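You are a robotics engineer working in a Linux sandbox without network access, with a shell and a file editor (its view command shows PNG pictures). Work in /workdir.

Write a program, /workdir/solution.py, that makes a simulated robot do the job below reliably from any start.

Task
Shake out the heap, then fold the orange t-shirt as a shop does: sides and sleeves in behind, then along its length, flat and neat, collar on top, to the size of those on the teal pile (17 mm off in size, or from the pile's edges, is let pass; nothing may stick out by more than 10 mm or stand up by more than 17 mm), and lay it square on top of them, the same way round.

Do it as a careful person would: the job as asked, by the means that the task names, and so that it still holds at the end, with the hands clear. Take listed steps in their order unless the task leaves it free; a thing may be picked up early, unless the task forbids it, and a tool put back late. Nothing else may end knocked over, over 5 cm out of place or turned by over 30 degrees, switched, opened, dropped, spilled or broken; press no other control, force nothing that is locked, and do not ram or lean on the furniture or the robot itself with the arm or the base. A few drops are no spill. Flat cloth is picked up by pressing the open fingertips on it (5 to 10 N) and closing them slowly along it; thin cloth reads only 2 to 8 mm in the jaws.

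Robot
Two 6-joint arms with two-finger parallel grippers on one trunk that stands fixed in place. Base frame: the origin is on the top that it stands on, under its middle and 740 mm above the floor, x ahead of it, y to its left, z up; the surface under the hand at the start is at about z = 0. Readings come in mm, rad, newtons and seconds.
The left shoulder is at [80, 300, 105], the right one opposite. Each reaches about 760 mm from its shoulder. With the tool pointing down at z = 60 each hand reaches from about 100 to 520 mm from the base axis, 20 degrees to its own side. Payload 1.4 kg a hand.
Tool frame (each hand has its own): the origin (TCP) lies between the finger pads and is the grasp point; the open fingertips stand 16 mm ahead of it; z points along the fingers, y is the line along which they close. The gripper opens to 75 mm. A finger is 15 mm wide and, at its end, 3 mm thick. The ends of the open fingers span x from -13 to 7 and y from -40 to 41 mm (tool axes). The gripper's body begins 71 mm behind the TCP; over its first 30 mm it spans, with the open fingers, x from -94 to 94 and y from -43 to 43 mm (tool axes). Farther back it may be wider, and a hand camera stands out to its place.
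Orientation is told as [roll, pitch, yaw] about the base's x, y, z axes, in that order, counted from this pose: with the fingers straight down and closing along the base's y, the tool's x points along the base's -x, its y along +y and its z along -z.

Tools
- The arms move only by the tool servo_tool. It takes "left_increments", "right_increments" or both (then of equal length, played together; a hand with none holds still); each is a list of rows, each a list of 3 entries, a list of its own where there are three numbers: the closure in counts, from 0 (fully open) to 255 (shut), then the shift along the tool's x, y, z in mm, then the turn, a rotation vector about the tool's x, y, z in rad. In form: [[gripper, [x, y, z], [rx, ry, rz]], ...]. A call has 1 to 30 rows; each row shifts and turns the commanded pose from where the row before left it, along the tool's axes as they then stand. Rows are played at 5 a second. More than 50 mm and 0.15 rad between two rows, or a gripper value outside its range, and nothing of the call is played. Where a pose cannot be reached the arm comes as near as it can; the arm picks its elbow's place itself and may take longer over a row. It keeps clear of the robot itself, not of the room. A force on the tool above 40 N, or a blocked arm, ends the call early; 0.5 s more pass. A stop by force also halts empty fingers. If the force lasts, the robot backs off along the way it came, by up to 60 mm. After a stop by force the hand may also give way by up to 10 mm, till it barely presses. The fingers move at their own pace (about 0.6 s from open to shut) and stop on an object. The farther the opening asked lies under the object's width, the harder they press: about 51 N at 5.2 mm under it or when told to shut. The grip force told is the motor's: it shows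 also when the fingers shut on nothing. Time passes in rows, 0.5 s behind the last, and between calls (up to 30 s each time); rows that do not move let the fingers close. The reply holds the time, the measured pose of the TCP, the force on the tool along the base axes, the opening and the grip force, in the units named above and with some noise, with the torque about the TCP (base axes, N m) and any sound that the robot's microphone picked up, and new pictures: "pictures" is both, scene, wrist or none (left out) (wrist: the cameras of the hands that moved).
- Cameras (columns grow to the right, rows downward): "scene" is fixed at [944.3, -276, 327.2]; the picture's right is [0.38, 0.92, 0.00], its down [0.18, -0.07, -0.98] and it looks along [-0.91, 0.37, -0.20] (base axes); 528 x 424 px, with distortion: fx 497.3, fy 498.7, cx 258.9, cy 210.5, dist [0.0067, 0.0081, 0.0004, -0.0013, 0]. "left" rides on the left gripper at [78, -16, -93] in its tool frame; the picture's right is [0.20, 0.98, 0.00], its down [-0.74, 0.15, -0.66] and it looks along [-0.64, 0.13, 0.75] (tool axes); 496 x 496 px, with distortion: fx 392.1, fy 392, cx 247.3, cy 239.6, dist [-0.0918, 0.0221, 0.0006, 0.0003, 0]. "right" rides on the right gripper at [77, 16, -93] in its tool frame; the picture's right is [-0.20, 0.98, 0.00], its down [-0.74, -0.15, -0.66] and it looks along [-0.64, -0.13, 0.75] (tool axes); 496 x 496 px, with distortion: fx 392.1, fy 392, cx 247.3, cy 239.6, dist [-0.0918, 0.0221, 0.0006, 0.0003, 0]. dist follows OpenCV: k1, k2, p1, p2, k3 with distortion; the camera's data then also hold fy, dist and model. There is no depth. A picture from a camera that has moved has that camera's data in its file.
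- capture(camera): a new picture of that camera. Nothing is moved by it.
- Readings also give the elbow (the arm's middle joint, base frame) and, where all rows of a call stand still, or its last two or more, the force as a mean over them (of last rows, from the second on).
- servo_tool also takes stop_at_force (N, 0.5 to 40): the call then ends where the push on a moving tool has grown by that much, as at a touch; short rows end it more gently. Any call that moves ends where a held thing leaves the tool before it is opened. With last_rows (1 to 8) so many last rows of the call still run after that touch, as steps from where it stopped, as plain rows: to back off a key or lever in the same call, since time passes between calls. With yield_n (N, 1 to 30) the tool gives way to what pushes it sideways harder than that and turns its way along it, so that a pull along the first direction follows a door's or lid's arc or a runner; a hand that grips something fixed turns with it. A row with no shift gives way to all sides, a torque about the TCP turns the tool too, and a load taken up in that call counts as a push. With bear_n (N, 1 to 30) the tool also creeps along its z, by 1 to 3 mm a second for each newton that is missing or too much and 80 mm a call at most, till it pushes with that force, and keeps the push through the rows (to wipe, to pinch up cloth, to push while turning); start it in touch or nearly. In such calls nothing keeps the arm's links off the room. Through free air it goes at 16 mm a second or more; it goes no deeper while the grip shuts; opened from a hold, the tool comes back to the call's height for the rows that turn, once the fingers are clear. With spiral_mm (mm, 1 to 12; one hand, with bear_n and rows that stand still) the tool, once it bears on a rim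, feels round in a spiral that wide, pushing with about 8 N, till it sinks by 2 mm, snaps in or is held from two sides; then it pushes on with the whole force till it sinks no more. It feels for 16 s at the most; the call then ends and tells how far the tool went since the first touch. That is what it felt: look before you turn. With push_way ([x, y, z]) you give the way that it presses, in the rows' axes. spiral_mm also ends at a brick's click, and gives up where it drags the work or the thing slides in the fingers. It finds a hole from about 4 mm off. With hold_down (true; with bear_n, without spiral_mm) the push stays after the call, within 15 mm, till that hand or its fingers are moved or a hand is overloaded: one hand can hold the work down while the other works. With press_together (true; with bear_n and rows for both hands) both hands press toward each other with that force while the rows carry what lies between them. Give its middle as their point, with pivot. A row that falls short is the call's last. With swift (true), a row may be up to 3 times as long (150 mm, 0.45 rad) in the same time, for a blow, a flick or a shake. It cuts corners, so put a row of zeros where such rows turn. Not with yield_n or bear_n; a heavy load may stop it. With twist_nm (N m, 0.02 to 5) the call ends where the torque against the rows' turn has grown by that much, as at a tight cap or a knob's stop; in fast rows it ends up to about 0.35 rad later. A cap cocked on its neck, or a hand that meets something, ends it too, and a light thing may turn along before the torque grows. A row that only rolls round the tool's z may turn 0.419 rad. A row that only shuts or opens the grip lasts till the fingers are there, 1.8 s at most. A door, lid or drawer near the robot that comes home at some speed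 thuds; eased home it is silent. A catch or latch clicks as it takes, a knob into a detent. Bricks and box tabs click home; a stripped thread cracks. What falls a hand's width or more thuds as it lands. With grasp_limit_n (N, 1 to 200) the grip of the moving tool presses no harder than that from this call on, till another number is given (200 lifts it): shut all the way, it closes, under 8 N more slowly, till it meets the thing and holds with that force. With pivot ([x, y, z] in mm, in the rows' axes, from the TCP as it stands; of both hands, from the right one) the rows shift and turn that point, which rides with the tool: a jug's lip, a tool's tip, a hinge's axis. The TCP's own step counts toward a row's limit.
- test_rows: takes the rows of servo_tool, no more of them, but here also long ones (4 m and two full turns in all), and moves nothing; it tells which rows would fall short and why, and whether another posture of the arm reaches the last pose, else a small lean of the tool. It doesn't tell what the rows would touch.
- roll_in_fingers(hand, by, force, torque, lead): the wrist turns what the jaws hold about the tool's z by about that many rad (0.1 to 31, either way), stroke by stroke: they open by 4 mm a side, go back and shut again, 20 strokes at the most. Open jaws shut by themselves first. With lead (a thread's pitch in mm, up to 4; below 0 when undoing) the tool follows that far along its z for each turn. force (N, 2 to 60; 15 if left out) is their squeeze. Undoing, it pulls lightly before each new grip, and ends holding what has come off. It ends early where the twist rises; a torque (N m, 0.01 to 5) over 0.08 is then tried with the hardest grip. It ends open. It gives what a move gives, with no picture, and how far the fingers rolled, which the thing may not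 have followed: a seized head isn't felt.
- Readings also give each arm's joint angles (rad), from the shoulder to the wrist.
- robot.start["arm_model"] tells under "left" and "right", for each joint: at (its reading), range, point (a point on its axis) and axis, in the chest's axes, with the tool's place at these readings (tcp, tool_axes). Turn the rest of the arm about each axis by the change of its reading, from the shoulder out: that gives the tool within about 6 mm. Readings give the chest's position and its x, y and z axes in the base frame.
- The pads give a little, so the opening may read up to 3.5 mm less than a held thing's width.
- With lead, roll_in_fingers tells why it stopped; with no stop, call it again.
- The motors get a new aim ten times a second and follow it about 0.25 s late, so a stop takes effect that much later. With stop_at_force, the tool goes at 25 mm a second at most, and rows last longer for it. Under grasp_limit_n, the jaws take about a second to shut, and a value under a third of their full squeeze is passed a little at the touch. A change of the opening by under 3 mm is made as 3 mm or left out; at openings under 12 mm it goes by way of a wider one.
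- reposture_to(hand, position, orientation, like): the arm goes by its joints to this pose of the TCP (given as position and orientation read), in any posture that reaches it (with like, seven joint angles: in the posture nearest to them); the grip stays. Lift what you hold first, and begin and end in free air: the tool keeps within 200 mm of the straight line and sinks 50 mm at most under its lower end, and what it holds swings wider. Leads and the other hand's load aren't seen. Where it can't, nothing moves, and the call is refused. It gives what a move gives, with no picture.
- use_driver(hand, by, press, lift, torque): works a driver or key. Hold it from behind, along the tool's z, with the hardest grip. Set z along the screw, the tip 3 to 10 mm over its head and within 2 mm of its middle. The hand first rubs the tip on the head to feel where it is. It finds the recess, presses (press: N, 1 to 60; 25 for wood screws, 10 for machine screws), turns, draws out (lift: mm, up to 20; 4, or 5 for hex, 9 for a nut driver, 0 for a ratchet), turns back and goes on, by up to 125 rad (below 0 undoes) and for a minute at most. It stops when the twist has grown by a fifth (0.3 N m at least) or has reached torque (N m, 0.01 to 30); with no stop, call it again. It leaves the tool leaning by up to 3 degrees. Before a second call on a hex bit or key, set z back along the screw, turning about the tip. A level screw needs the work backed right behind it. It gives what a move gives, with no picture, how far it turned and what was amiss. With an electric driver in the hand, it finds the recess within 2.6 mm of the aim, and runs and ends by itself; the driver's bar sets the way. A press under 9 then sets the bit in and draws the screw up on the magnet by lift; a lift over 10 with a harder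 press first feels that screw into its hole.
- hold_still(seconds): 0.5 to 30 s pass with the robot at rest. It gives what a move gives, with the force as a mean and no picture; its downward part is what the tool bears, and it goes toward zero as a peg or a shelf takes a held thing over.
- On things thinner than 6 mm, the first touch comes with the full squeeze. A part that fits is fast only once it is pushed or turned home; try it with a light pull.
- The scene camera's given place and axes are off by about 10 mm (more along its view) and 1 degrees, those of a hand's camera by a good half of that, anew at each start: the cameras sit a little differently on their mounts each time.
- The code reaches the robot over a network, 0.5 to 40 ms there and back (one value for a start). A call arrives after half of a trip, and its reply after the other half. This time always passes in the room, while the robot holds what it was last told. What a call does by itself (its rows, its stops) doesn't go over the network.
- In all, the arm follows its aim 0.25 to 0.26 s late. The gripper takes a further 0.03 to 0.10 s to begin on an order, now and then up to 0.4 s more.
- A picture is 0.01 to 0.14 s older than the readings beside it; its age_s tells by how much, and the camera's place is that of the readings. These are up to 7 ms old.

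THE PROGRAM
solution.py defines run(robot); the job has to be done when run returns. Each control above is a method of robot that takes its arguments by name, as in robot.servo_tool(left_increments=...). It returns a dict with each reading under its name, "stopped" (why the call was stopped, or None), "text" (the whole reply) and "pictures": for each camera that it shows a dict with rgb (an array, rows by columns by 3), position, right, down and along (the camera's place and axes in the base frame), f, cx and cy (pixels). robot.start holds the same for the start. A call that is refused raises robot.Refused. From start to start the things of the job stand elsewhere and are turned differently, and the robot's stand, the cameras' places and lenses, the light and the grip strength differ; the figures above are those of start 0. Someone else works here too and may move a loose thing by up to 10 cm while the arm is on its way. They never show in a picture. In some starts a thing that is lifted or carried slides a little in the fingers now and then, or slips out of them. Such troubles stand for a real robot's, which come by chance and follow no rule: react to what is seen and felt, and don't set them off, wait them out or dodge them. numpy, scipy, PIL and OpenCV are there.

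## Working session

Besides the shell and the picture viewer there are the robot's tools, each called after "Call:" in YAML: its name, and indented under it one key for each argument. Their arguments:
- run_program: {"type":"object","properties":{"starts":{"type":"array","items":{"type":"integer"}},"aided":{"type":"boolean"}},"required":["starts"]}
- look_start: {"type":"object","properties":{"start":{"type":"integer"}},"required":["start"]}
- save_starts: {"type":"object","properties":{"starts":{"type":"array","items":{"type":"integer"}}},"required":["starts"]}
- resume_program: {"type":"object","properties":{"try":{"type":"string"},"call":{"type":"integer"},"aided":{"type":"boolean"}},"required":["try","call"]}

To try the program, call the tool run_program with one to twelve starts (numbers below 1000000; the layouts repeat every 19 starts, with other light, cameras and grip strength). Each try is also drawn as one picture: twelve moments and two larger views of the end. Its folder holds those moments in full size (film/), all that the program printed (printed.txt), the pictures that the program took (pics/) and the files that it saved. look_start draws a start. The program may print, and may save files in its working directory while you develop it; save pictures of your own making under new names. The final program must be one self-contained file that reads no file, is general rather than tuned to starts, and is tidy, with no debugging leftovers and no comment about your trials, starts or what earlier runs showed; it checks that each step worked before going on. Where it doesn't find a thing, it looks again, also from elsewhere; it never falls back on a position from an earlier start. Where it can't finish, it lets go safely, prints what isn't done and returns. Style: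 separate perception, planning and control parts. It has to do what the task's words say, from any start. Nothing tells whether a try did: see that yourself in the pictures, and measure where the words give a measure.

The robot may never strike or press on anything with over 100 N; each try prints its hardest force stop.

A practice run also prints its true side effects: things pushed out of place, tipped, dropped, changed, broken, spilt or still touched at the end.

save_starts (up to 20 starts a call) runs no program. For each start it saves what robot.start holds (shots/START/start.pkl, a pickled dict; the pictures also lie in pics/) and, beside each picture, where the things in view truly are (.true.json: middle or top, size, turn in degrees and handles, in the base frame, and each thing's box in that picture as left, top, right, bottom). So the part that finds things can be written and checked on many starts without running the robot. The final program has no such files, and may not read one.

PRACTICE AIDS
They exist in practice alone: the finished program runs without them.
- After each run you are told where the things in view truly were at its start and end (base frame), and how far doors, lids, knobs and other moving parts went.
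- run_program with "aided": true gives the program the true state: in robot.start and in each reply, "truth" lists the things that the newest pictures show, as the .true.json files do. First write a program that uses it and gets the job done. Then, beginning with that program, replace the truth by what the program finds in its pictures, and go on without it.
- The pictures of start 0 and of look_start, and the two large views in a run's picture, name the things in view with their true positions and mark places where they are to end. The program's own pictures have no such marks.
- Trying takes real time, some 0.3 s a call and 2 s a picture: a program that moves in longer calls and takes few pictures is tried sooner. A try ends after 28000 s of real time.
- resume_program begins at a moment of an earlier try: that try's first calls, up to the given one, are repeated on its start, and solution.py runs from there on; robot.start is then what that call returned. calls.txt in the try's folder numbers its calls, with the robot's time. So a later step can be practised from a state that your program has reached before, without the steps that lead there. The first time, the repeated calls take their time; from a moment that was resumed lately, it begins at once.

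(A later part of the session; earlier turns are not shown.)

```bash
cd /workdir && wc -l src/*.py && cat dev/mk.sh && cat dev/ed.py && cat src/a_head.py && cat src/f_job.py
```

```text
   189 src/a_head.py
   198 src/b2_plan.py
   241 src/b3_moves.py
   110 src/b4_room.py
   397 src/b_percept.py
   232 src/c_control.py
   158 src/e_skills.py
   288 src/f_job.py
   128 src/x_dev.py
  1941 total
#!/bin/bash
cd /workdir; F="src/a_head.py src/b_percept.py src/b2_plan.py src/b3_moves.py src/b4_room.py src/c_control.py src/e_skills.py src/f_job.py"
if [ $# -gt 0 ]; then cat $F src/x_dev.py "$@" > solution.py; else cat $F > solution.py; fi; python3 -m py_compile solution.py; date
def sub(f,a,b,n=1):
    f='/workdir/src/'+f; s=open(f).read(); assert s.count(a)>=1,(f,a); open(f,'w').write(s.replace(a,b) if n==0 else s.replace(a,b,n))
def between(f,a,b,new):
    f='/workdir/src/'+f; s=open(f).read(); i=s.index(a); j=s.index(b,i) if b else len(s); open(f,'w').write(s[:i]+new+s[j:])
"""Fold the orange t-shirt as a shop does and lay it on the teal pile."""
import itertools
from dataclasses import dataclass, replace

import cv2
import numpy as np
from scipy.spatial.transform import Rotation

HANDS = ("left", "right")
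UP = np.array([0.0, 0.0, 1.0])
TOOL_DOWN = np.diag([-1.0, 1.0, -1.0])
TIP = np.array([0.0, 0.0, 16.0])        # the point between the fingertips, tool axes
FULL_OPEN = 75.0


class Trouble(Exception):
    """A step that could not be done."""


# ---------------------------------------------------------------- geometry

def cross(a, b):
    return np.stack([a[..., 1] * b[..., 2] - a[..., 2] * b[..., 1],
                     a[..., 2] * b[..., 0] - a[..., 0] * b[..., 2],
                     a[..., 0] * b[..., 1] - a[..., 1] * b[..., 0]], -1)


def turn(vector):
    """Rotation matrix of a rotation vector."""
    return cv2.Rodrigues(np.asarray(vector, float))[0]


def turn_between(first, second):
    """Rotation vector, in the outer frame, that takes one orientation to another."""
    return Rotation.from_matrix(second @ first.T).as_rotvec()


def unit(vector):
    return np.asarray(vector, float) / np.linalg.norm(vector)


def heading(angle):
    return np.array([np.cos(angle), np.sin(angle)])


def bearing(vector):
    return float(np.arctan2(vector[1], vector[0]))


def wrap(angle):
    return (angle + np.pi) % (2 * np.pi) - np.pi


def lifted(point, z):
    return np.array([point[0], point[1], z], float)


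@dataclass
class Frame:
    """A frame on the table. For a shirt, u runs from the collar to the hem and v across."""
    origin: np.ndarray
    angle: float

    @property
    def axes(self):
        return np.array([heading(self.angle), heading(self.angle + np.pi / 2)])

    def world(self, uv):
        return np.asarray(uv, float) @ self.axes + self.origin

    def local(self, xy):
        return (np.asarray(xy, float)[..., :2] - self.origin) @ self.axes.T

    def at(self, uv, angle=0.0):
        """The frame that lies at this place of this one, turned by an angle."""
        return Frame(self.world(uv), self.angle + angle)

    def toward(self, other, steps):
        """Even steps from this frame to another, both included."""
        ends = (np.r_[frame.origin, frame.angle] for frame in (self, other))
        return [Frame(row[:2], row[2]) for row in np.linspace(*ends, steps + 1)]


@dataclass
class Piece:
    """Folded cloth: a rectangle about the origin of its frame, with the collar toward -u."""
    frame: Frame
    length: float
    width: float

    @property
    def outline(self):
        return np.array([[1, 1], [-1, 1], [-1, -1], [1, -1]]) * [self.length, self.width] / 2

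    @property
    def collar(self):
        return self.frame.at([-self.length / 2, 0])


def nearest_edge(points, polygon):
    """For each point: distance outside the nearest edge's line, its normal, and the plain distance."""
    along = np.roll(polygon, -1, 0) - polygon
    offset = points[:, None] - polygon
    share = np.clip((offset * along).sum(2) / (along * along).sum(1), 0, 1)
    offset = offset - share[..., None] * along
    distance = np.linalg.norm(offset, axis=2)
    row, edge = np.arange(len(points)), distance.argmin(1)
    normal = np.c_[along[edge, 1], -along[edge, 0]]
    normal /= np.linalg.norm(normal, axis=1)[:, None]
    return (offset[row, edge] * normal).sum(1), normal, distance[row, edge]


class Arm:
    """Kinematics of one arm, as its motors read it and as it truly stands.

    The errors are: joint offsets (6), the camera's shift and turn on its mount (6),
    the foot's shift (3) and tilt (2), and the gains of the first four joints (4).
    """
    JOINTS = [0, 1, 3, 4, 5, 6]
    SPREAD = np.r_[0.015, 0.015, 0.02, 0.05, 0.04, 0.06, 4, 4, 7, [0.012] * 3, [25] * 3, [0.005] * 2, [0.005] * 4]
    USUAL = np.r_[0, 0.006, -0.003, np.zeros(11), 3, 0, -0.013, 0, 0.0065, 0.0054, 0]
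    FLEX = np.array([0, 0.0010, 0.0025, 0.0035, 0.005, 0.007])     # rad for each N m of weight
    PLAY = 0.004                                                   # rad
    MASSES = np.array([1.2, 1.0, 1.3])
    STIFFNESS = np.array([80.0, 80, 80, 10, 10, 10])               # N m for each rad
    REACH = 781.0                                                  # of the fingertips, from the foot

    def __init__(self, model, chest):
        self.home = np.array(model["at"])[self.JOINTS]
        self.limits = np.array(model["range"])[self.JOINTS]
        self.limits[1, 0] = -0.7            # the elbow stays off what is behind the robot
        self.limits[2, 0] = 0.45            # a straight arm follows its aim badly
        self.points = np.array(model["point"])[self.JOINTS] + chest
        self.axes = np.array([unit(model["axis"][j]) for j in self.JOINTS])
        self.tcp = np.array(model["tcp"]) + chest
        self.tool = Rotation.from_matrix(np.array(model["tool_axes"]).T).as_matrix()
        self.foot = self.points[0, :2]
        self.errors = self.USUAL

    def chain(self, q):
        """TCP, tool axes, joint points and joint axes by the motors' readings."""
        rotation, shift, points, axes = np.eye(3), np.zeros(3), [], []
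        for point, axis, angle in zip(self.points, self.axes, q - self.home):
            points.append(rotation @ point + shift)
            axes.append(rotation @ axis)
            rotation = rotation @ turn(axis * angle)
            shift = points[-1] - rotation @ point
        return rotation @ self.tcp + shift, rotation @ self.tool, np.array(points), np.array(axes)

    def posture(self, q, chain=None):
        """All that the errors' effect depends on at these readings."""
        tcp, _, points, axes = chain or self.chain(q)
        centres = np.array([points[1] + points[2], points[2] + points[3], points[4] + tcp]) / 2
        borne = np.arange(6)[:, None] <= np.array([1, 2, 5])
        lever = (cross(centres - points[:, None], -0.0098 * UP) * axes[:, None]).sum(2)
        return q, points, axes, (lever * borne) @ self.MASSES

    def correction(self, posture, errors=None):
        """Rotation and shift that take the hand from where it is read to where it is."""
        errors = self.errors if errors is None else errors
        q, points, axes, torque = posture
        slip = errors[:6] + self.FLEX * torque + np.r_[errors[17:21], 0, 0] * (q - self.home)
        rotation = turn([errors[15], errors[16], 0])
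        shift = points[0] - rotation @ points[0] + errors[12:15]
        for point, axis, angle in zip(points, axes, slip):
            fixed = rotation @ point + shift
            rotation = rotation @ turn(axis * angle)
            shift = fixed - rotation @ point
        return rotation, shift

    def true_pose(self, q):
        """Where the fingertips are, and the tool's axes."""
        tcp, tool, _, _ = chain = self.chain(q)
        rotation, shift = self.correction(self.posture(q, chain))
        return rotation @ (tcp + tool @ TIP) + shift, rotation @ tool

    def pressing(self, q, newtons):
        """Readings to ask for so that the soft joints, held at q, push the fingertips down with this force."""
        tcp, tool, points, axes = self.chain(q)
        return q + cross(axes, tcp + tool @ TIP - points) @ (-newtons * UP) / 1000 / self.STIFFNESS

    def overreach(self, point):
        """The part of the way from the foot to this point that lies beyond the arm's reach."""
        way = point[:2] - self.foot - self.errors[12:14]
        return way * max(0.0, 1 - self.REACH / np.linalg.norm(way))

    def seed(self, tip, roll):
        """Readings from which the solver finds the usual posture for this place."""
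        return np.array([bearing(tip[:2] - self.foot) * self.axes[0, 2], 0.3, 1.7, 0.9, 1.57, np.clip(roll, -3, 3)])


# ---------------------------------------------------------------- the job

class Job:
    """The steps in their order. Each looks first, has a few tries, and checks what it did."""
    TRIES = 3

    def __init__(self, robot):
        self.driver = Driver(robot)
        self.eyes = Eyes(self.driver)
        self.hands = Hands(self.driver, self.eyes)
        self.postures = self.driver.postures
        self.room = self.pile = None
        self.shirt, self.folded = None, []      # the shirt's frame and its folded sides, till it is folded in half
        self.packet = self.toes = None

    def steps(self):
        return [("finding the shirt and the pile", self.survey),
                ("laying the shirt out within reach", self.spread_out),
                *(("folding in a side and its sleeve", lambda side=side: self.fold_side(side)) for side in SideFold.ORDER),
                ("folding the shirt along its length", self.fold_in_half),
                ("turning it the same way round as the pile", self.turn_packet),
                ("laying it on the pile", self.lay_on_pile),
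                ("flattening it square on the pile", self.finish)]

    # ---- looking

    def survey(self):
        """Look over the table, find the flat shirt and calibrate both arms on it; then find the pile."""
        arms, views = self.driver.arms, []
        for _ in range(self.TRIES):
            views += self.eyes.sweep()
            shirt, _, _ = match_outline(whole_table(views, CLOTH_Z), OUTLINE, np.radians(np.arange(-180, 180, 4)))
            if shirt is not None:
                corners = shirt.world([[410, 140], [410, -140], [120, 190], [120, -190]])
                views += self.eyes.study("right", corners) + self.eyes.study("left", corners)
                self.shirt, misfit = calibrate(arms, views, self.eyes.learn_fingers(views), shirt)
                if misfit < 3.0:
                    break
                for arm in arms.values():
                    arm.errors = Arm.USUAL
                views = []
        else:
            raise Trouble("no orange shirt was found lying open")
        self.room = Room(arms, self.shirt)
        self.find_pile(rough_pile(views))

    def find_pile(self, guess):
        for _ in range(self.TRIES):
            guess = guess or rough_pile(self.eyes.sweep())
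            if guess is not None:
                views = self.eyes.look_round(guess.origin)
                self.pile = fit_pile(views, guess)
                if self.pile and np.linalg.norm(self.pile.frame.origin - guess.origin) < 30:
                    self.room.set_pile(self.pile)
                    self.postures.obstacles = pile_as_balls(self.pile)
                    return
                guess = rough_pile(views)
        raise Trouble("the teal pile was not found")

    def find_cloth(self, guess, outline, z):
        """Look at the cloth where it should be, and farther afield if it isn't all there. Returns frame and views."""
        low, high = outline.min(0), outline.max(0)
        middle, spread = (low + high) / 2, np.maximum((high - low) / 2 - [110, 170], [0, 0])
        spots = [middle + spread * way for way in ([-1, -1], [1, -1], [1, 1], [-1, 1])[:2 ** np.sum(spread > 20)]]
        angles, frame = guess.angle + np.radians(np.arange(-40, 41, 4)), guess
        for _ in range(self.TRIES):
            views = self.eyes.look_over(frame.world(spots))
            found, agreement, cover = match_outline(whole_table(views, z), outline, angles)
            if agreement > 0.8 and cover > 0.65 and np.linalg.norm(found.world(middle) - frame.world(middle)) < 50:
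                return found, self.eyes.fill_in(views, found.world(outline))
            if found is None:
                found = match_outline(whole_table(self.eyes.sweep(), z), outline, angles)[0]
            frame = found or frame
        raise Trouble("the shirt does not lie as it should")

    def find_shirt(self):
        frame, views = self.find_cloth(self.shirt, shirt_outline(self.folded), CLOTH_Z)
        self.shirt = refit(views, frame, self.folded)
        return views

    def find_strip(self):
        """The shirt with both sides folded in, as wide as it is at the shoulders."""
        points = cloth_points(self.find_shirt(), self.shirt, 5.5)
        strip = fit_piece(points, self.shirt.angle)
        low, high = side_edges(points, strip.collar, [CollarFold.GRIP_U + 4])[0]
        aside = (low + high) / 2
        return Piece(strip.frame.at([0, aside / 2], -aside / strip.length), strip.length, high - low)

    def find_packet(self):
        frame, views = self.find_cloth(self.packet.frame, self.packet.outline, 12.0)
        views += [self.eyes.look_at(hand, frame.origin) for hand in HANDS if self.driver.arms[hand] is not views[0].arm]
        self.packet = fit_piece(cloth_points(views, frame, 12.0), frame.angle)

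    # ---- bringing the cloth within reach

    def slide_to(self, piece, end, z, force):
        """Slide a piece to another frame, or half way there if no hand can do that. Returns the frame it went to."""
        for goal in (end, piece.frame.toward(end, 2)[1]):
            slide = plan_slide(self.postures, piece, goal, z)
            if slide:
                self.hands.slide(slide, force)
                return goal
        raise Trouble("no hand can slide the shirt")

    def place_shirt(self, strains):
        """Slide the open shirt to where these moves are easy. Returns False if there is no such place."""
        for _ in range(self.TRIES):
            now = worst_strain(strains, self.postures, self.shirt, 25.0)
            if now < 12.0:
                break
            outline = shirt_outline(self.folded)
            place = self.room.best_place(self.shirt, outline, np.linspace(-0.3, 0.3, 7), np.arange(-160, 161, 20), strains, 20.0)
            if place is None or now < 25.0 and np.abs(place.world(outline) - self.shirt.world(outline)).max() < 25:
                return place is not None
            low, high = np.clip([outline.min(0), outline.max(0)], [0, -166], [434, 166])
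            middle = (low + high) / 2
            self.shirt = self.slide_to(Piece(self.shirt.at(middle), *(high - low)), place.at(middle), CLOTH_Z, 6.0).at(-middle)
            self.find_shirt()
        return True

    def spread_out(self):
        """Put the shirt where all its folds can be made, or else both side folds."""
        self.find_shirt()
        sides = [side_strain(side) for side in SideFold.ORDER]
        self.place_shirt(sides + [collar_strain(436.0, 172.0, 201.0)]) or self.place_shirt(sides)

    def place_strip(self):
        """Slide the strip to where both hands can fold it."""
        for _ in range(self.TRIES):
            strip = self.find_strip()
            strains = [collar_strain(strip.length, strip.width)]
            now = worst_strain(strains, self.postures, strip.frame, 300.0)
            place = now > 10 and self.room.best_place(strip.frame, strip.outline, np.linspace(-0.9, 0.9, 13),
                                                      np.arange(-200, 201, 25), strains, min(45.0, now - 8))
            if not place:
                return strip
            self.shirt = self.slide_to(strip, place, 8.0, 7.0).at(strip.frame.local(self.shirt.origin))
        return self.find_strip()

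    # ---- folding

    def fold_side(self, side):
        fold = SideFold(side)
        for attempt in range(self.TRIES):
            if attempt:
                self.find_shirt()
            self.place_shirt([side_strain(side)])
            if self.take_sleeve_over(fold) and self.press_side(fold):
                return
        raise Trouble("the sleeve could not be taken over")

    def take_sleeve_over(self, fold):
        driver, hands, shirt = self.driver, self.hands, self.shirt
        hand = fold.plan(self.postures, shirt, hands.FEASIBLE)[1]
        view, = self.eyes.look_from(hands.prepare({hand: fold.outline(shirt)}, 55.0))
        sleeve, agreement = find_part([view], shirt, fold.sleeve, 75, 24, 0.2, cell=1.0)
        if agreement < 0.5:
            return False
        landed = hands.pinch(hand, lambda share_open: fold.grip(sleeve, share_open))
        tip, tool = driver.pose(hand)
        if not hands.holding(1.0, hands=[hand]):
            hands.rise(hand, opening=20.0)
            return False
        dragged = Frame(shirt.origin + tip[:2] - landed, shirt.angle)
        driver.follow({hand: fold.course(dragged, sleeve, tool, tip[:2], sleeve.local(landed), 16)})
        hands.let_go(hand, -fold.onward @ shirt.axes)
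        return True

    def press_side(self, fold):
        """Check the new fold and pat it flat. Returns False if the side still lies open."""
        side, stations = fold.side, np.linspace(25, 415, 8)
        views = self.eyes.look_over(self.shirt.world([[110, 20 * side], [340, 20 * side]]))
        self.shirt = refit(views, self.shirt, self.folded + [side])
        edge = side * side_edges(cloth_points(views, self.shirt, 8.0), self.shirt, stations)[:, int(side > 0)]
        if edge.max() > fold.line + 45:
            return False
        self.folded.append(side)
        along = np.c_[stations, np.polyval(np.polyfit(stations, edge, 1), stations) - 12][::-1]
        spots = np.vstack([along, [[100, 15], [120, -35], [160, -5]]]) * [1, side]
        self.hands.pat(self.shirt.world(spots), CLOTH_Z, 35.0 + 10 * len(self.folded))
        return True

    def fold_in_half(self):
        hands = self.hands
        for _ in range(self.TRIES):
            strip = self.place_strip()
            fold = CollarFold(strip)
            hands.begin(fold.outline())
            if hands.nip(fold) and hands.holding(1.0):
                break
            hands.slip_out(fold.held)
        else:
            raise Trouble("the shoulders could not be taken")
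        arch = fold.arch(32)
        if not hands.move(goals_of(arch)):
            raise Trouble("the arms were stopped over the fold")
        hands.slip_out({hand: course[-1] for hand, course in arch.items()})
        self.packet = Piece(strip.frame.at([strip.length / 2 - 85, 0], np.pi), 230.0, strip.width + 4)
        self.find_packet()
        if abs(self.packet.length - self.pile.length) > 45:
            raise Trouble("the fold did not halve the shirt")
        hands.pat(self.packet.frame.world(in_pairs([[-30, 58], [10, 58], [50, 58]])), 8.0, 55.0)
        self.find_packet()

    # ---- stacking

    def turn_packet(self):
        """Turn the packet on the table till its collar is toward the robot and both hands can carry it."""
        for left in range(self.TRIES + 1, -1, -1):
            packet = self.packet
            if self.toes is None:
                turned = replace(packet, frame=Frame(packet.frame.origin, self.pile.frame.angle / 4 - 0.45))
                self.toes = Carry.best_toes(Postures(self.driver.arms), turned, self.pile)
            if self.toes is None:
                raise Trouble("the pile is out of reach")
            strains = [carry_strain(packet, self.pile, self.toes)]
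            now = worst_strain(strains, self.postures, packet.frame, 300.0)
            place = now > 25 and left and self.room.best_place(
                packet.frame, packet.outline, wrap(np.arange(-0.75, 0.35, 0.15) - packet.frame.angle),
                np.arange(-120, 121, 30), [tolerant(strains[0], 0.1)], min(80.0, now - 15))
            if not place:
                return
            beyond = place.at([0, 0], 0.06 * (place.angle - packet.frame.angle))    # the cloth lags behind the fingers
            self.packet = replace(packet, frame=self.slide_to(packet, beyond, 8.0, 8.0))
            self.find_packet()

    def lay_on_pile(self):
        hands = self.hands
        for attempt in range(self.TRIES):
            self.find_pile(self.pile.frame)
            self.find_packet()
            self.turn_packet()
            carry = Carry(self.driver.arms, self.packet, self.pile, self.toes, 8.0 * attempt)
            hands.begin(carry.outline())
            if hands.scoop(carry) and hands.holding((5.5, 4.5, 1.0)[attempt]):
                break
            hands.slip_out(carry.held)
        else:
            raise Trouble("the folded shirt could not be taken up")
        hands.bias = {hand: np.zeros(3) for hand in HANDS}
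        low, up = carry.slack(carry.held, 65.0), carry.slack(carry.held, carry.HEIGHT)
        over, near = carry.slack(carry.laid, carry.HEIGHT), carry.slack(carry.laid, PILE_TOP + 60)
        for first, second, steps in ((carry.held, low, 6), (low, up, 6), (up, over, 20), (over, near, 5)):
            if not hands.glide(first, second, steps) or not hands.holding(1.0):
                raise Trouble("the folded shirt was lost on the way")
        hands.correct({hand: jaws.goal() for hand, jaws in near.items()}, (1, 1, 1))
        hands.glide(near, carry.laid, 6)
        laid, short = dict(carry.laid), carry.short_hand()
        if short:                           # it lets go first, and the other one draws the shirt the rest of the way
            hands.slip_out({short: laid.pop(short)})
            square = {hand: carry.square[hand].moved(Carry.STRETCH) for hand in laid}
            hands.glide(laid, square, 5)
            laid = square
        hands.slip_out(laid)

    def finish(self):
        """Pat the shirt flat. Pats come in pairs and keep off its edges, where they would work it off the pile."""
        pile, spots = self.pile, [[30, 55], [-10, 55], [-50, 55], [70, 55], [30, 20]]
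        for _ in range(self.TRIES):
            self.hands.pat(pile.frame.world(in_pairs(spots)), PILE_TOP + 10, 60.0)
            views = self.eyes.look_round(pile.frame.origin)
            bumps = peaks(height_map(views, pile.frame, np.arange(PILE_TOP, PILE_TOP + 56, 1.5)), PILE_TOP + 31, 24.0)
            if len(bumps) == 0:
                break
            spots = np.clip(bumps[:4, :2], [-80, -58], [80, 58])
        self.eyes.park(*HANDS)
        uv = footprint(views, pile.frame, ORANGE, np.arange(PILE_TOP + 6, PILE_TOP + 30, 4))
        if len(uv) < 5000:
            raise Trouble("the shirt does not lie on the pile")
        beyond = np.r_[-uv.min(0), uv.max(0)] - np.tile([pile.length, pile.width], 2) / 2
        print("The shirt lies on the pile, %.0f by %.0f mm; its edges are at most %.0f mm off the pile's."
              % (*np.ptp(uv, axis=0), np.abs(beyond).max()))
        if np.abs(beyond).max() > 17:
            raise Trouble("the shirt does not lie square")


def run(robot):
    job = Job(robot)
    steps = job.steps()
    for number, (_, step) in enumerate(steps):
        try:
            step()
        except (Trouble, robot.Refused) as trouble:
            print(f"Stopped: {trouble}. Not done: " + "; ".join(name for name, _ in steps[number:]) + ".")
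            job.hands.put_down()
            return
```

```bash
cd /workdir && cat src/b2_plan.py src/b3_moves.py
```

```text
# ---------------------------------------------------------------- planning: postures

TOOL_X, TOOL_Y, TOOL_Z = np.eye(3)


@dataclass
class Goal:
    """A place for the fingertips, and wishes: (tool axis, way it should point, weight in mm per rad)."""
    tip: np.ndarray
    wishes: list
    opening: float = 0.0
    firm: tuple = (5.0, 5.0, 5.0)

    def shifted(self, offset):
        return replace(self, tip=self.tip + offset)

    def flipped(self):
        """The same goal with the two fingers changed over."""
        return replace(self, wishes=[(axis * [-1, -1, 1], way, weight) for axis, way, weight in self.wishes])


class Body:
    """An arm at given readings as a set of balls, with how the joints move them."""
    HAND = np.array([[-44, 0, -140], [-44, 0, -90], [-60, 22, -85], [-60, -22, -85], [-20, 0, -35],
                     [30, 0, -110], [78, 0, -93], [0, 0, 5]], float)
    RADII = np.array([45, 45, 65, 54, 36, 36, 40, 50, 40, 40, 40, 45, 45, 45, 45, 35, 35, 22, 15, 30, 12.0])
    MOVED = np.arange(6) < np.array([0, 0, 0, 1, 2, 2, 2, 2, 3, 3, 3, 3, 4] + [6] * 8)[:, None]
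    BASE, WRIST = slice(0, 7), slice(12, None)

    def __init__(self, arm, q):
        tcp, tool, points, axes = chain = arm.chain(q)
        rotation, shift = arm.correction(arm.posture(q, chain))
        self.tip, self.tool = rotation @ (tcp + tool @ TIP) + shift, rotation @ tool
        foot, forearm = lifted(arm.foot, 0), points[3] - points[2]
        share = np.array([[0.25], [0.5], [0.75], [1.0]])
        self.balls = np.vstack([foot + [[0, -70, 0], [0, 70, 0], [0, 0, 35]], points[1],
                                points[1] + share * (points[2] - points[1]),
                                points[2] + share * forearm + (1 - share) * 55 * unit(cross(forearm, axes[2])),
                                points[4], tcp + self.HAND @ tool.T])
        self.heights = self.balls @ rotation[2] + shift[2]
        self.motion = cross(axes, self.balls[:, None] - points) * self.MOVED[..., None]
        self.tip_motion, self.axes = cross(axes, self.tip - points), axes


class Postures:
    """Finds joint readings that meet goals and keep clear of the robot, the table and the pile."""
    POLE = np.array([[14 - 0.084 * z, 0, z, 30] for z in range(0, 560, 40)])
    ARM_GAP, TABLE_GAP, JOINT_GAP = 38.0, 6.0, 0.1

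    def __init__(self, arms, body_gap=18.0):
        self.arms, self.body_gap, self.obstacles = arms, body_gap, np.zeros((0, 4))
        self.reach = 102.0 + body_gap, 800.0

    def terms(self, q, bodies, goals):
        """Weighted misfits and their slopes by both arms' joints; the hard ones and the soft ones."""
        hard, soft = [], []

        def add(kind, misfit, weight, **slopes_by_hand):
            slope = np.zeros((len(misfit), 12))
            for name, block in slopes_by_hand.items():
                slope[:, 6 * HANDS.index(name):][:, :6] = block
            kind.append(weight * np.c_[misfit, slope])

        def too_near(first, radii, second, gap):
            offset = first[:, None] - second[:, :3]
            distance = np.linalg.norm(offset, axis=2)
            short = distance - radii[:, None] - second[:, 3] - gap
            i, j = np.nonzero(short < 0)
            return i, j, short[i, j], (offset[i, j] / distance[i, j, None])[:, None]

        for hand, goal in goals.items():
            body = bodies[hand]
            add(hard, body.tip - goal.tip, np.c_[list(goal.firm)], **{hand: body.tip_motion.T})
            for axis, way, weight in goal.wishes:
                now = body.tool @ axis
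                add(soft, now - way, weight, **{hand: cross(body.axes, now).T})
            over = q[hand] - self.bounded(hand, q[hand], 0.0)
            add(hard, over, 1500, **{hand: np.diag(over != 0)})
            balls, radii, motion = (part[Body.WRIST] for part in (body.balls, Body.RADII, body.motion))
            i, j, short, way = too_near(balls, radii, np.c_[body.balls, Body.RADII][Body.BASE], self.body_gap)
            add(hard, short, 3, **{hand: ((motion[i] - body.motion[j]) * way).sum(2)})
            i, _, short, way = too_near(body.balls[4:], Body.RADII[4:], self.POLE, self.body_gap)
            add(hard, short, 3, **{hand: (body.motion[4:][i] * way).sum(2)})
            i, _, short, way = too_near(balls[:-1], radii[:-1], self.obstacles, self.TABLE_GAP)
            add(hard, short, 3, **{hand: (motion[i] * way).sum(2)})
            short = (body.heights - Body.RADII)[Body.WRIST][:-1] - self.TABLE_GAP
            add(hard, short[short < 0], 3, **{hand: motion[:-1][short < 0, :, 2]})
        if len(bodies) == 2:
            left, right = bodies["left"], bodies["right"]
            i, j, short, way = too_near(left.balls, Body.RADII, np.c_[right.balls, Body.RADII], self.ARM_GAP)
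            add(hard, short, 3, left=(left.motion[i] * way).sum(2), right=-(right.motion[j] * way).sum(2))
        return np.vstack(hard), np.vstack([np.zeros((0, 13))] + soft)

    def bounded(self, hand, q, slack=0.002):
        """These readings held to the joints' ranges, but for a slack by which the solver feels their ends."""
        limits = self.arms[hand].limits
        return np.clip(q, limits[:, 0] + self.JOINT_GAP - slack, limits[:, 1] - self.JOINT_GAP + slack)

    def solve(self, goals, start, rounds=25, stay=6.0):
        """Readings near the start that meet the goals, how far they miss (about mm), and the wishes' cost.

        Hands that have a start but no goal stand still and are kept clear of.
        """
        q = {hand: np.array(angles, float) for hand, angles in start.items()}
        free = np.repeat([hand in goals for hand in HANDS], 6)
        bodies = {hand: Body(self.arms[hand], q[hand]) for hand in q}
        best, damping = None, 400.0
        for _ in range(rounds):
            hard, soft = self.terms(q, bodies, goals)
            drift = stay * np.concatenate([q[hand] - start[hand] for hand in HANDS if hand in goals])
            cost = hard[:, 0] @ hard[:, 0] + soft[:, 0] @ soft[:, 0] + drift @ drift
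            if best is None or cost < best[0]:
                settled = best is not None and damping < 1000 and best[0] - cost < 0.01 * cost + 0.02
                best, damping = (cost, q, hard, soft, drift), damping / 3
                if settled:
                    break
            else:
                damping = damping * 6 + 300
            _, q, hard, soft, drift = best
            terms = np.vstack([hard, soft])
            slope = terms[:, 1:][:, free]
            change = np.zeros(12)
            change[free] = -np.linalg.solve(slope.T @ slope + (damping + stay ** 2) * np.eye(free.sum()),
                                            slope.T @ terms[:, 0] + stay * drift)
            change *= min(1.0, 0.35 / max(np.abs(change).max(), 1e-9))
            q = {hand: self.bounded(hand, angles + change[6 * HANDS.index(hand):][:6]) if hand in goals else angles
                 for hand, angles in q.items()}
            bodies = {hand: Body(self.arms[hand], q[hand]) if hand in goals else bodies[hand] for hand in q}
        _, q, hard, soft, _ = best
        return q, np.linalg.norm(hard[:, 0]) / 3, np.linalg.norm(soft[:, 0])

    def cleared(self, hand, q):
        """These readings, changed only as far as it takes to keep the arm clear."""
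        goal = Goal(self.arms[hand].true_pose(q)[0], [], firm=(0.1, 0.1, 0.1))
        return self.solve({hand: goal}, {hand: q}, stay=40.0)[0][hand]

    def follow(self, courses, start):
        """Paths along the hands' lists of goals, with the worst miss and the worst cost on the way."""
        paths, q, miss, cost = {hand: [] for hand in courses}, start, 0.0, 0.0
        for goals in zip(*courses.values()):
            q, this_miss, this_cost = self.solve(dict(zip(courses, goals)), q)
            miss, cost = max(miss, this_miss), max(cost, this_cost)
            for hand, goal in zip(courses, goals):
                paths[hand].append((q[hand], goal.opening))
        return paths, miss, cost

    def search(self, courses, others, limit=300.0):
        """The best way to begin these courses: its cost, its readings, and the hands that do it flipped."""
        options, best = {}, (np.inf, None, ())
        for hand, course in courses.items():
            options[hand] = self.beginnings(hand, course, limit)
            if not options[hand]:
                return best
        for choice in sorted(itertools.product(*options.values()), key=lambda parts: max(p[0] for p in parts)):
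            if max(part[0] for part in choice) < best[0]:
                start = {**others, **{hand: part[1] for hand, part in zip(courses, choice)}}
                flipped = [hand for hand, part in zip(courses, choice) if part[2]]
                paths, miss, cost = self.follow({hand: [goal.flipped() if hand in flipped else goal for goal in course]
                                                 for hand, course in courses.items()}, start)
                if 10 * miss + cost < best[0]:
                    best = 10 * miss + cost, {hand: path[0][0] for hand, path in paths.items()}, flipped
        return best

    def beginnings(self, hand, course, limit):
        """Ways for one hand alone to begin a course: (cost, readings, flipped)."""
        arm, first, found = self.arms[hand], course[0], []
        if not all(self.reach[0] < np.linalg.norm(goal.tip[:2] - arm.foot) < self.reach[1] for goal in course):
            return found
        rough = replace(first, wishes=[wish for wish in first.wishes if not wish[0][:2].any()])
        q = self.solve({hand: rough}, {hand: arm.seed(first.tip, 0.0)}, stay=1.0)[0][hand]
        _, tool, _, axes = arm.chain(q)
        for flipped in (False, True):
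            goals = [goal.flipped() if flipped else goal for goal in course]
            axis, way, _ = next(wish for wish in goals[0].wishes if not wish[0][2])
            roll = wrap(q[5] + np.arctan2(cross(tool @ axis, way) @ axes[5], (tool @ axis) @ way))
            if abs(roll) < 2.7:
                start, miss, cost = self.solve({hand: goals[0]}, {hand: np.r_[q[:5], roll]}, 40, stay=1.0)
                if 10 * miss + cost < limit:
                    _, miss, cost = self.follow({hand: goals}, start)
                    found.append((10 * miss + cost, start[hand], flipped))
        return [option for option in found if option[0] < limit]

    def transit(self, ends, start, lowest):
        """Paths through free air to the end readings: evenly by the joints, bent round what is in the way."""
        paths, miss, q = {hand: [] for hand in ends}, 0.0, dict(start)
        count = int(max(np.abs(ends[hand] - start[hand]).max() for hand in ends) / 0.25) + 1
        for left in range(count, 1, -1):
            q.update({hand: q[hand] + (ends[hand] - q[hand]) / left for hand in ends})
            tips = {hand: self.arms[hand].true_pose(q[hand])[0] for hand in ends}
            goals = {hand: Goal(lifted(tip, max(tip[2], lowest)), [], firm=(0.1, 0.1, 5.0 * (tip[2] < lowest) + 0.1))
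                     for hand, tip in tips.items()}
            q, this_miss, _ = self.solve(goals, q, stay=40.0)
            miss = max(miss, this_miss)
            for hand in ends:
                paths[hand].append(q[hand])
        return {hand: paths[hand] + [ends[hand]] for hand in ends}, miss


# ---------------------------------------------------------------- planning: the hands' courses

SIDES = {"left": 1, "right": -1}


@dataclass
class Jaws:
    """A hand at a side edge of a piece of cloth (side: 1 toward +v, -1 toward -v).

    The tips are at u, z, and v out from the middle. The fingers lean from straight down toward
    the middle, and roll about their own axis. They turn toward +u by toe within the plane of
    the pads, and by skew about the vertical. Care tells how closely these angles have to be met,
    and hold how closely the edge that lies in the fingers has to keep its way.
    """
    frame: Frame
    side: int
    u: float
    v: float
    z: float
    lean: float
    roll: float = 0.0
    toe: float = 0.0
    skew: float = 0.0
    opening: float = 0.0
    care: float = 1.0
    hold: float = 0.0

    def goal(self):
        along, across = Frame(self.frame.origin, self.frame.angle + self.side * self.skew).axes
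        ahead, inward = lifted(along, 0), lifted(-self.side * across, 0)
        pointing = np.sin(self.lean) * inward - np.cos(self.lean) * UP
        pointing = np.cos(self.toe) * pointing + np.sin(self.toe) * ahead
        closing = np.cos(self.lean) * inward + np.sin(self.lean) * UP
        closing = -self.side * (np.cos(self.roll) * closing - np.sin(self.roll) * ahead)
        closing = unit(closing - pointing * (closing @ pointing))
        edge = lifted(self.frame.axes[0], 0)
        edge_in_tool = np.array([cross(closing, pointing), closing, pointing]) @ edge
        return Goal(lifted(self.frame.world([self.u, self.side * self.v]), self.z),
                    [(TOOL_Z, pointing, 30 * self.care), (TOOL_Y, closing, 60 * self.care),
                     (edge_in_tool, edge, self.hold)], self.opening)

    def moved(self, out=0.0, up=0.0):
        """Drawn back along the fingers till it is so much farther out, and raised."""
        return replace(self, u=self.u - out * np.tan(self.skew), v=self.v + out, z=self.z + up)

    def opened(self, opening):
        """At another opening, with the lower fingertip in the same place."""
        half = (opening - self.opening) / 2
        return replace(self.moved(-half * np.cos(self.lean) * np.cos(self.skew), half * np.sin(self.lean)),
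                       opening=opening)

    def toward(self, other, steps):
        """Even steps from here to another pose."""
        def numbers(jaws, angle):
            return np.r_[jaws.frame.origin, angle, jaws.u, jaws.v, jaws.z,
                         jaws.lean, jaws.roll, jaws.toe, jaws.skew, jaws.opening, jaws.care, jaws.hold]

        angle = self.frame.angle
        ends = numbers(self, angle), numbers(other, angle + wrap(other.frame.angle - angle))
        return [Jaws(Frame(row[:2], row[2]), self.side, *row[3:]) for row in np.linspace(*ends, steps + 1)[1:]]


def goals_of(poses):
    return {hand: [jaws.goal() for jaws in course] for hand, course in poses.items()}


def upright(tip, across, opening):
    """Fingers straight down, closing along a level line."""
    return Goal(tip, [(TOOL_Y, lifted(across, 0), 150), (TOOL_Z, -UP, 20)], opening)


class SideFold:
    """One side and its sleeve folded in: the hand pinches the cuff and lays it across the back."""
    CUFF = np.array([119.0, 246.8])         # the place on the cuff's edge that is taken
    OUTWARD = unit([0.54, 0.84])
    SLEEVE = np.array([125.0, 225.0])
    SPAN, MARGIN, EASY = 29.0, 4.0, 6.0
    ORDER = (-1, 1)

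    def __init__(self, side):
        self.side, mirror = side, np.array([1, side])
        self.line, self.land = (86.0, 14.0) if side == self.ORDER[0] else (81.0, 22.0)
        self.outward, self.sleeve = self.OUTWARD * mirror, self.SLEEVE * mirror
        self.inner = self.CUFF * mirror - (self.SPAN + self.MARGIN) * self.outward
        self.edge = np.array([self.outward[1], -self.outward[0]])
        self.onward = self.outward * [-1, 1]

    def grip(self, sleeve, share_open):
        """The inner finger stays in its place while the outer one closes on it."""
        middle = sleeve.world(self.inner + self.outward * self.SPAN * share_open / 2)
        return upright(lifted(middle, 2.0), self.outward @ sleeve.axes, self.SPAN * share_open)

    def course(self, shirt, sleeve, tool, start, held, steps):
        """Goals over the shirt for a tool that stands at the start and holds this point of the pattern."""
        end = shirt.world([held[0] - 15, self.side * (2 * self.line + 10) - held[1]])
        first = bearing(self.edge @ sleeve.axes)
        swing = wrap(bearing((self.edge * [1, -1]) @ shirt.axes) - first)
        edge_in_tool, goals = tool.T @ lifted(heading(first), 0), []
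        for time in np.linspace(0, 1, steps + 1)[1:]:
            share, rise = (1 - np.cos(np.pi * time)) / 2, np.sin(np.pi * time)
            tip = lifted(start + share * (end - start) + 20 * rise * shirt.axes[0], 4 + (self.land - 4) * time + 50 * rise)
            pointing = unit(lifted(np.tan(0.7 * time) * self.onward @ shirt.axes, -1))
            goals.append(Goal(tip, [(edge_in_tool, lifted(heading(first + swing * share), 0), 40),
                                    (TOOL_Z, pointing, 20)]))
        return goals

    def outline(self, shirt):
        """The whole move in a few goals."""
        across = lifted(self.outward @ shirt.axes, 0)
        tool = np.c_[cross(across, -UP), across, -UP]
        return [self.grip(shirt, 0.5)] + self.course(shirt, shirt, tool, shirt.world(self.inner), self.inner, 5)

    def plan(self, postures, shirt, limit):
        """The least cost, and the hand that does it at that."""
        return min((postures.search({hand: self.outline(shirt)}, {}, limit)[0], hand) for hand in HANDS)


class CollarFold:
    """The strip folded in half: both hands pinch its shoulders and take them over to the hem."""
    GRIP_U, LEAN, OPENING, MARGIN, BITE = 48.0, 0.5, 36.0, 7.0, 9.0
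    HEIGHT, BEYOND, POWER, EASY = 105.0, 40.0, 2.2, 24.0

    def __init__(self, strip):
        self.length = strip.length
        self.open = {hand: Jaws(strip.collar, side, self.GRIP_U, strip.width / 2 + self.MARGIN, 1.0, self.LEAN, np.pi)
                     .opened(self.OPENING) for hand, side in SIDES.items()}
        self.held = {hand: replace(jaws, v=strip.width / 2 - self.BITE, z=24.0, lean=0.6, opening=0.0)
                     for hand, jaws in self.open.items()}

    def arch(self, steps):
        """Over to the hem, rolling with the cloth."""
        courses = {hand: [] for hand in HANDS}
        for (hand, held), angle in itertools.product(self.held.items(), np.linspace(0, np.pi, steps + 1)[1:]):
            foot = held.z if angle < np.pi / 2 else 26.0
            way = heading(angle) / np.linalg.norm(heading(angle), self.POWER)
            courses[hand].append(replace(
                held, u=held.u + (self.length + self.BEYOND - 2 * held.u) * (1 - way[0]) / 2,
                z=foot + (self.HEIGHT - foot) * way[1], lean=np.interp(angle, [0, 1.57, 3.14], [held.lean, 1.2, 1.15]),
                roll=np.interp(angle, [0, 1.57, 2.3, 3.14], [np.pi, 1.57, 1.1, 0.1])))
        return courses

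    def outline(self):
        arch = self.arch(8)
        return goals_of({hand: [self.open[hand], self.held[hand]] + arch[hand] for hand in HANDS})


class Carry:
    """The packet taken by the middle of its sides and carried slack, so that it hangs as a stiff trough."""
    LEAN, OPENING, GAP, BITE, DEEPER, PUSH = 1.25, 54.0, 12.0, 22.0, 16.0, 1.5
    GRIP_U, SLACK, HEIGHT, HOLD, EASY = -6.0, 20.0, 140.0, 150.0, 25.0
    LEAD = np.array([6.0, -3.0])            # the packet settles short of where the hands lay it
    STRETCH = 14.0                          # by which the cloth and the arm give before a drawn packet follows
    TOES = np.arange(-0.6, 0.85, 0.2)

    def __init__(self, arms, packet, pile, toes, inset=0.0):
        half = min(packet.width, pile.width + 2) / 2 - inset        # its upper half may overhang the lower one
        self.arms, self.gap = arms, self.GAP + packet.width / 2 - half
        self.edge = {hand: Jaws(packet.frame, SIDES[hand], self.GRIP_U - self.BITE * np.tan(toe), half, 1.0, self.LEAN, skew=toe)
                     for hand, toe in toes.items()}
        self.held = {hand: edge.moved(-self.BITE, 22.0) for hand, edge in self.edge.items()}
        self.square = {hand: Jaws(pile.frame.at(self.LEAD), SIDES[hand], self.GRIP_U, half - self.BITE, PILE_TOP + 18, 1.2,
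                                  toe=toe, care=0.5, hold=self.HOLD) for hand, toe in toes.items()}
        self.laid = self.within_reach(self.square)

    @classmethod
    def best_toes(cls, postures, packet, pile):
        """How each hand best stands at its side of the pile: as nearly square as its arm allows."""
        def cost(toes):
            return sum(10 * abs(toe) for toe in toes.values()), postures.search(cls(postures.arms, packet, pile, toes).outline(), {})[0]

        alone = [{toe: cost({hand: toe}) for toe in cls.TOES} for hand in HANDS]
        least = {pair: alone[0][pair[0]][0] + alone[1][pair[1]][0] + max(alone[0][pair[0]][1], alone[1][pair[1]][1])
                 for pair in itertools.product(cls.TOES, repeat=2)}
        lowest, best = np.inf, None
        for pair in sorted(least, key=least.get)[:40]:
            if least[pair] < lowest:
                total = sum(cost(dict(zip(HANDS, pair))))
                if total < lowest:
                    lowest, best = total, dict(zip(HANDS, pair))
        return best

    def within_reach(self, poses):
        """These poses, shifted together as far as it takes for both arms to reach them."""
        shift = sum(self.arms[hand].overreach(jaws.goal().tip) for hand, jaws in poses.items())
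        return {hand: replace(jaws, frame=Frame(jaws.frame.origin - shift, jaws.frame.angle)) for hand, jaws in poses.items()}

    def short_hand(self):
        """The hand that can't reach its side of the pile, if there is one."""
        return next((hand for hand, jaws in self.square.items()
                     if np.linalg.norm(self.arms[hand].overreach(jaws.goal().tip)) > 4), None)

    def scooping(self, depth, up=0.0, share_open=1.0):
        """The hands with their lower fingers so far in under the packet's sides."""
        return {hand: replace(edge.moved(-depth, up).opened(self.OPENING * share_open), care=4 if share_open == 1 else 1)
                for hand, edge in self.edge.items()}

    def slack(self, poses, z):
        return self.within_reach({hand: replace(jaws, z=z, v=jaws.v - self.SLACK, lean=0.8, toe=self.laid[hand].toe,
                                                skew=0.0, care=0.4, hold=self.HOLD) for hand, jaws in poses.items()})

    def outline(self):
        up, over = self.slack(self.held, self.HEIGHT), self.slack(self.laid, self.HEIGHT)
        return goals_of({hand: [self.scooping(-self.gap)[hand], self.scooping(self.BITE + self.DEEPER)[hand], up[hand]]
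                         + up[hand].toward(over[hand], 4) + [laid, replace(laid.moved(40, 10), hold=0.0)]
                         for hand, laid in self.laid.items()})


@dataclass
class Slide:
    """Cloth pressed and taken along over the table from one frame to another.

    Presses: for each hand, its point and the bearing of its fingers' line, in the cloth's frame.
    """
    start: Frame
    end: Frame
    presses: dict
    z: float
    opening: float = FULL_OPEN

    @property
    def radius(self):
        return max(130.0, *(np.linalg.norm(point) for point, _ in self.presses.values()))

    def courses(self, steps):
        return {hand: [upright(lifted(frame.world(point), self.z), heading(frame.angle + line), self.opening)
                       for frame in self.start.toward(self.end, steps)] for hand, (point, line) in self.presses.items()}

    def outline(self):
        return self.courses(2 + int(abs(self.end.angle - self.start.angle) / 0.7))


def in_pairs(spots):
    """Each spot on a piece, after its mirror image on the other side."""
    return np.array([[u, side * v] for u, v in spots for side in (-1, 1)])


def pile_as_balls(pile):
    spots = itertools.product(np.linspace(-95, 95, 5), np.linspace(-75, 75, 4))
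    return np.array([[*pile.frame.world(spot), PILE_TOP - 25, 30.0] for spot in spots])
```

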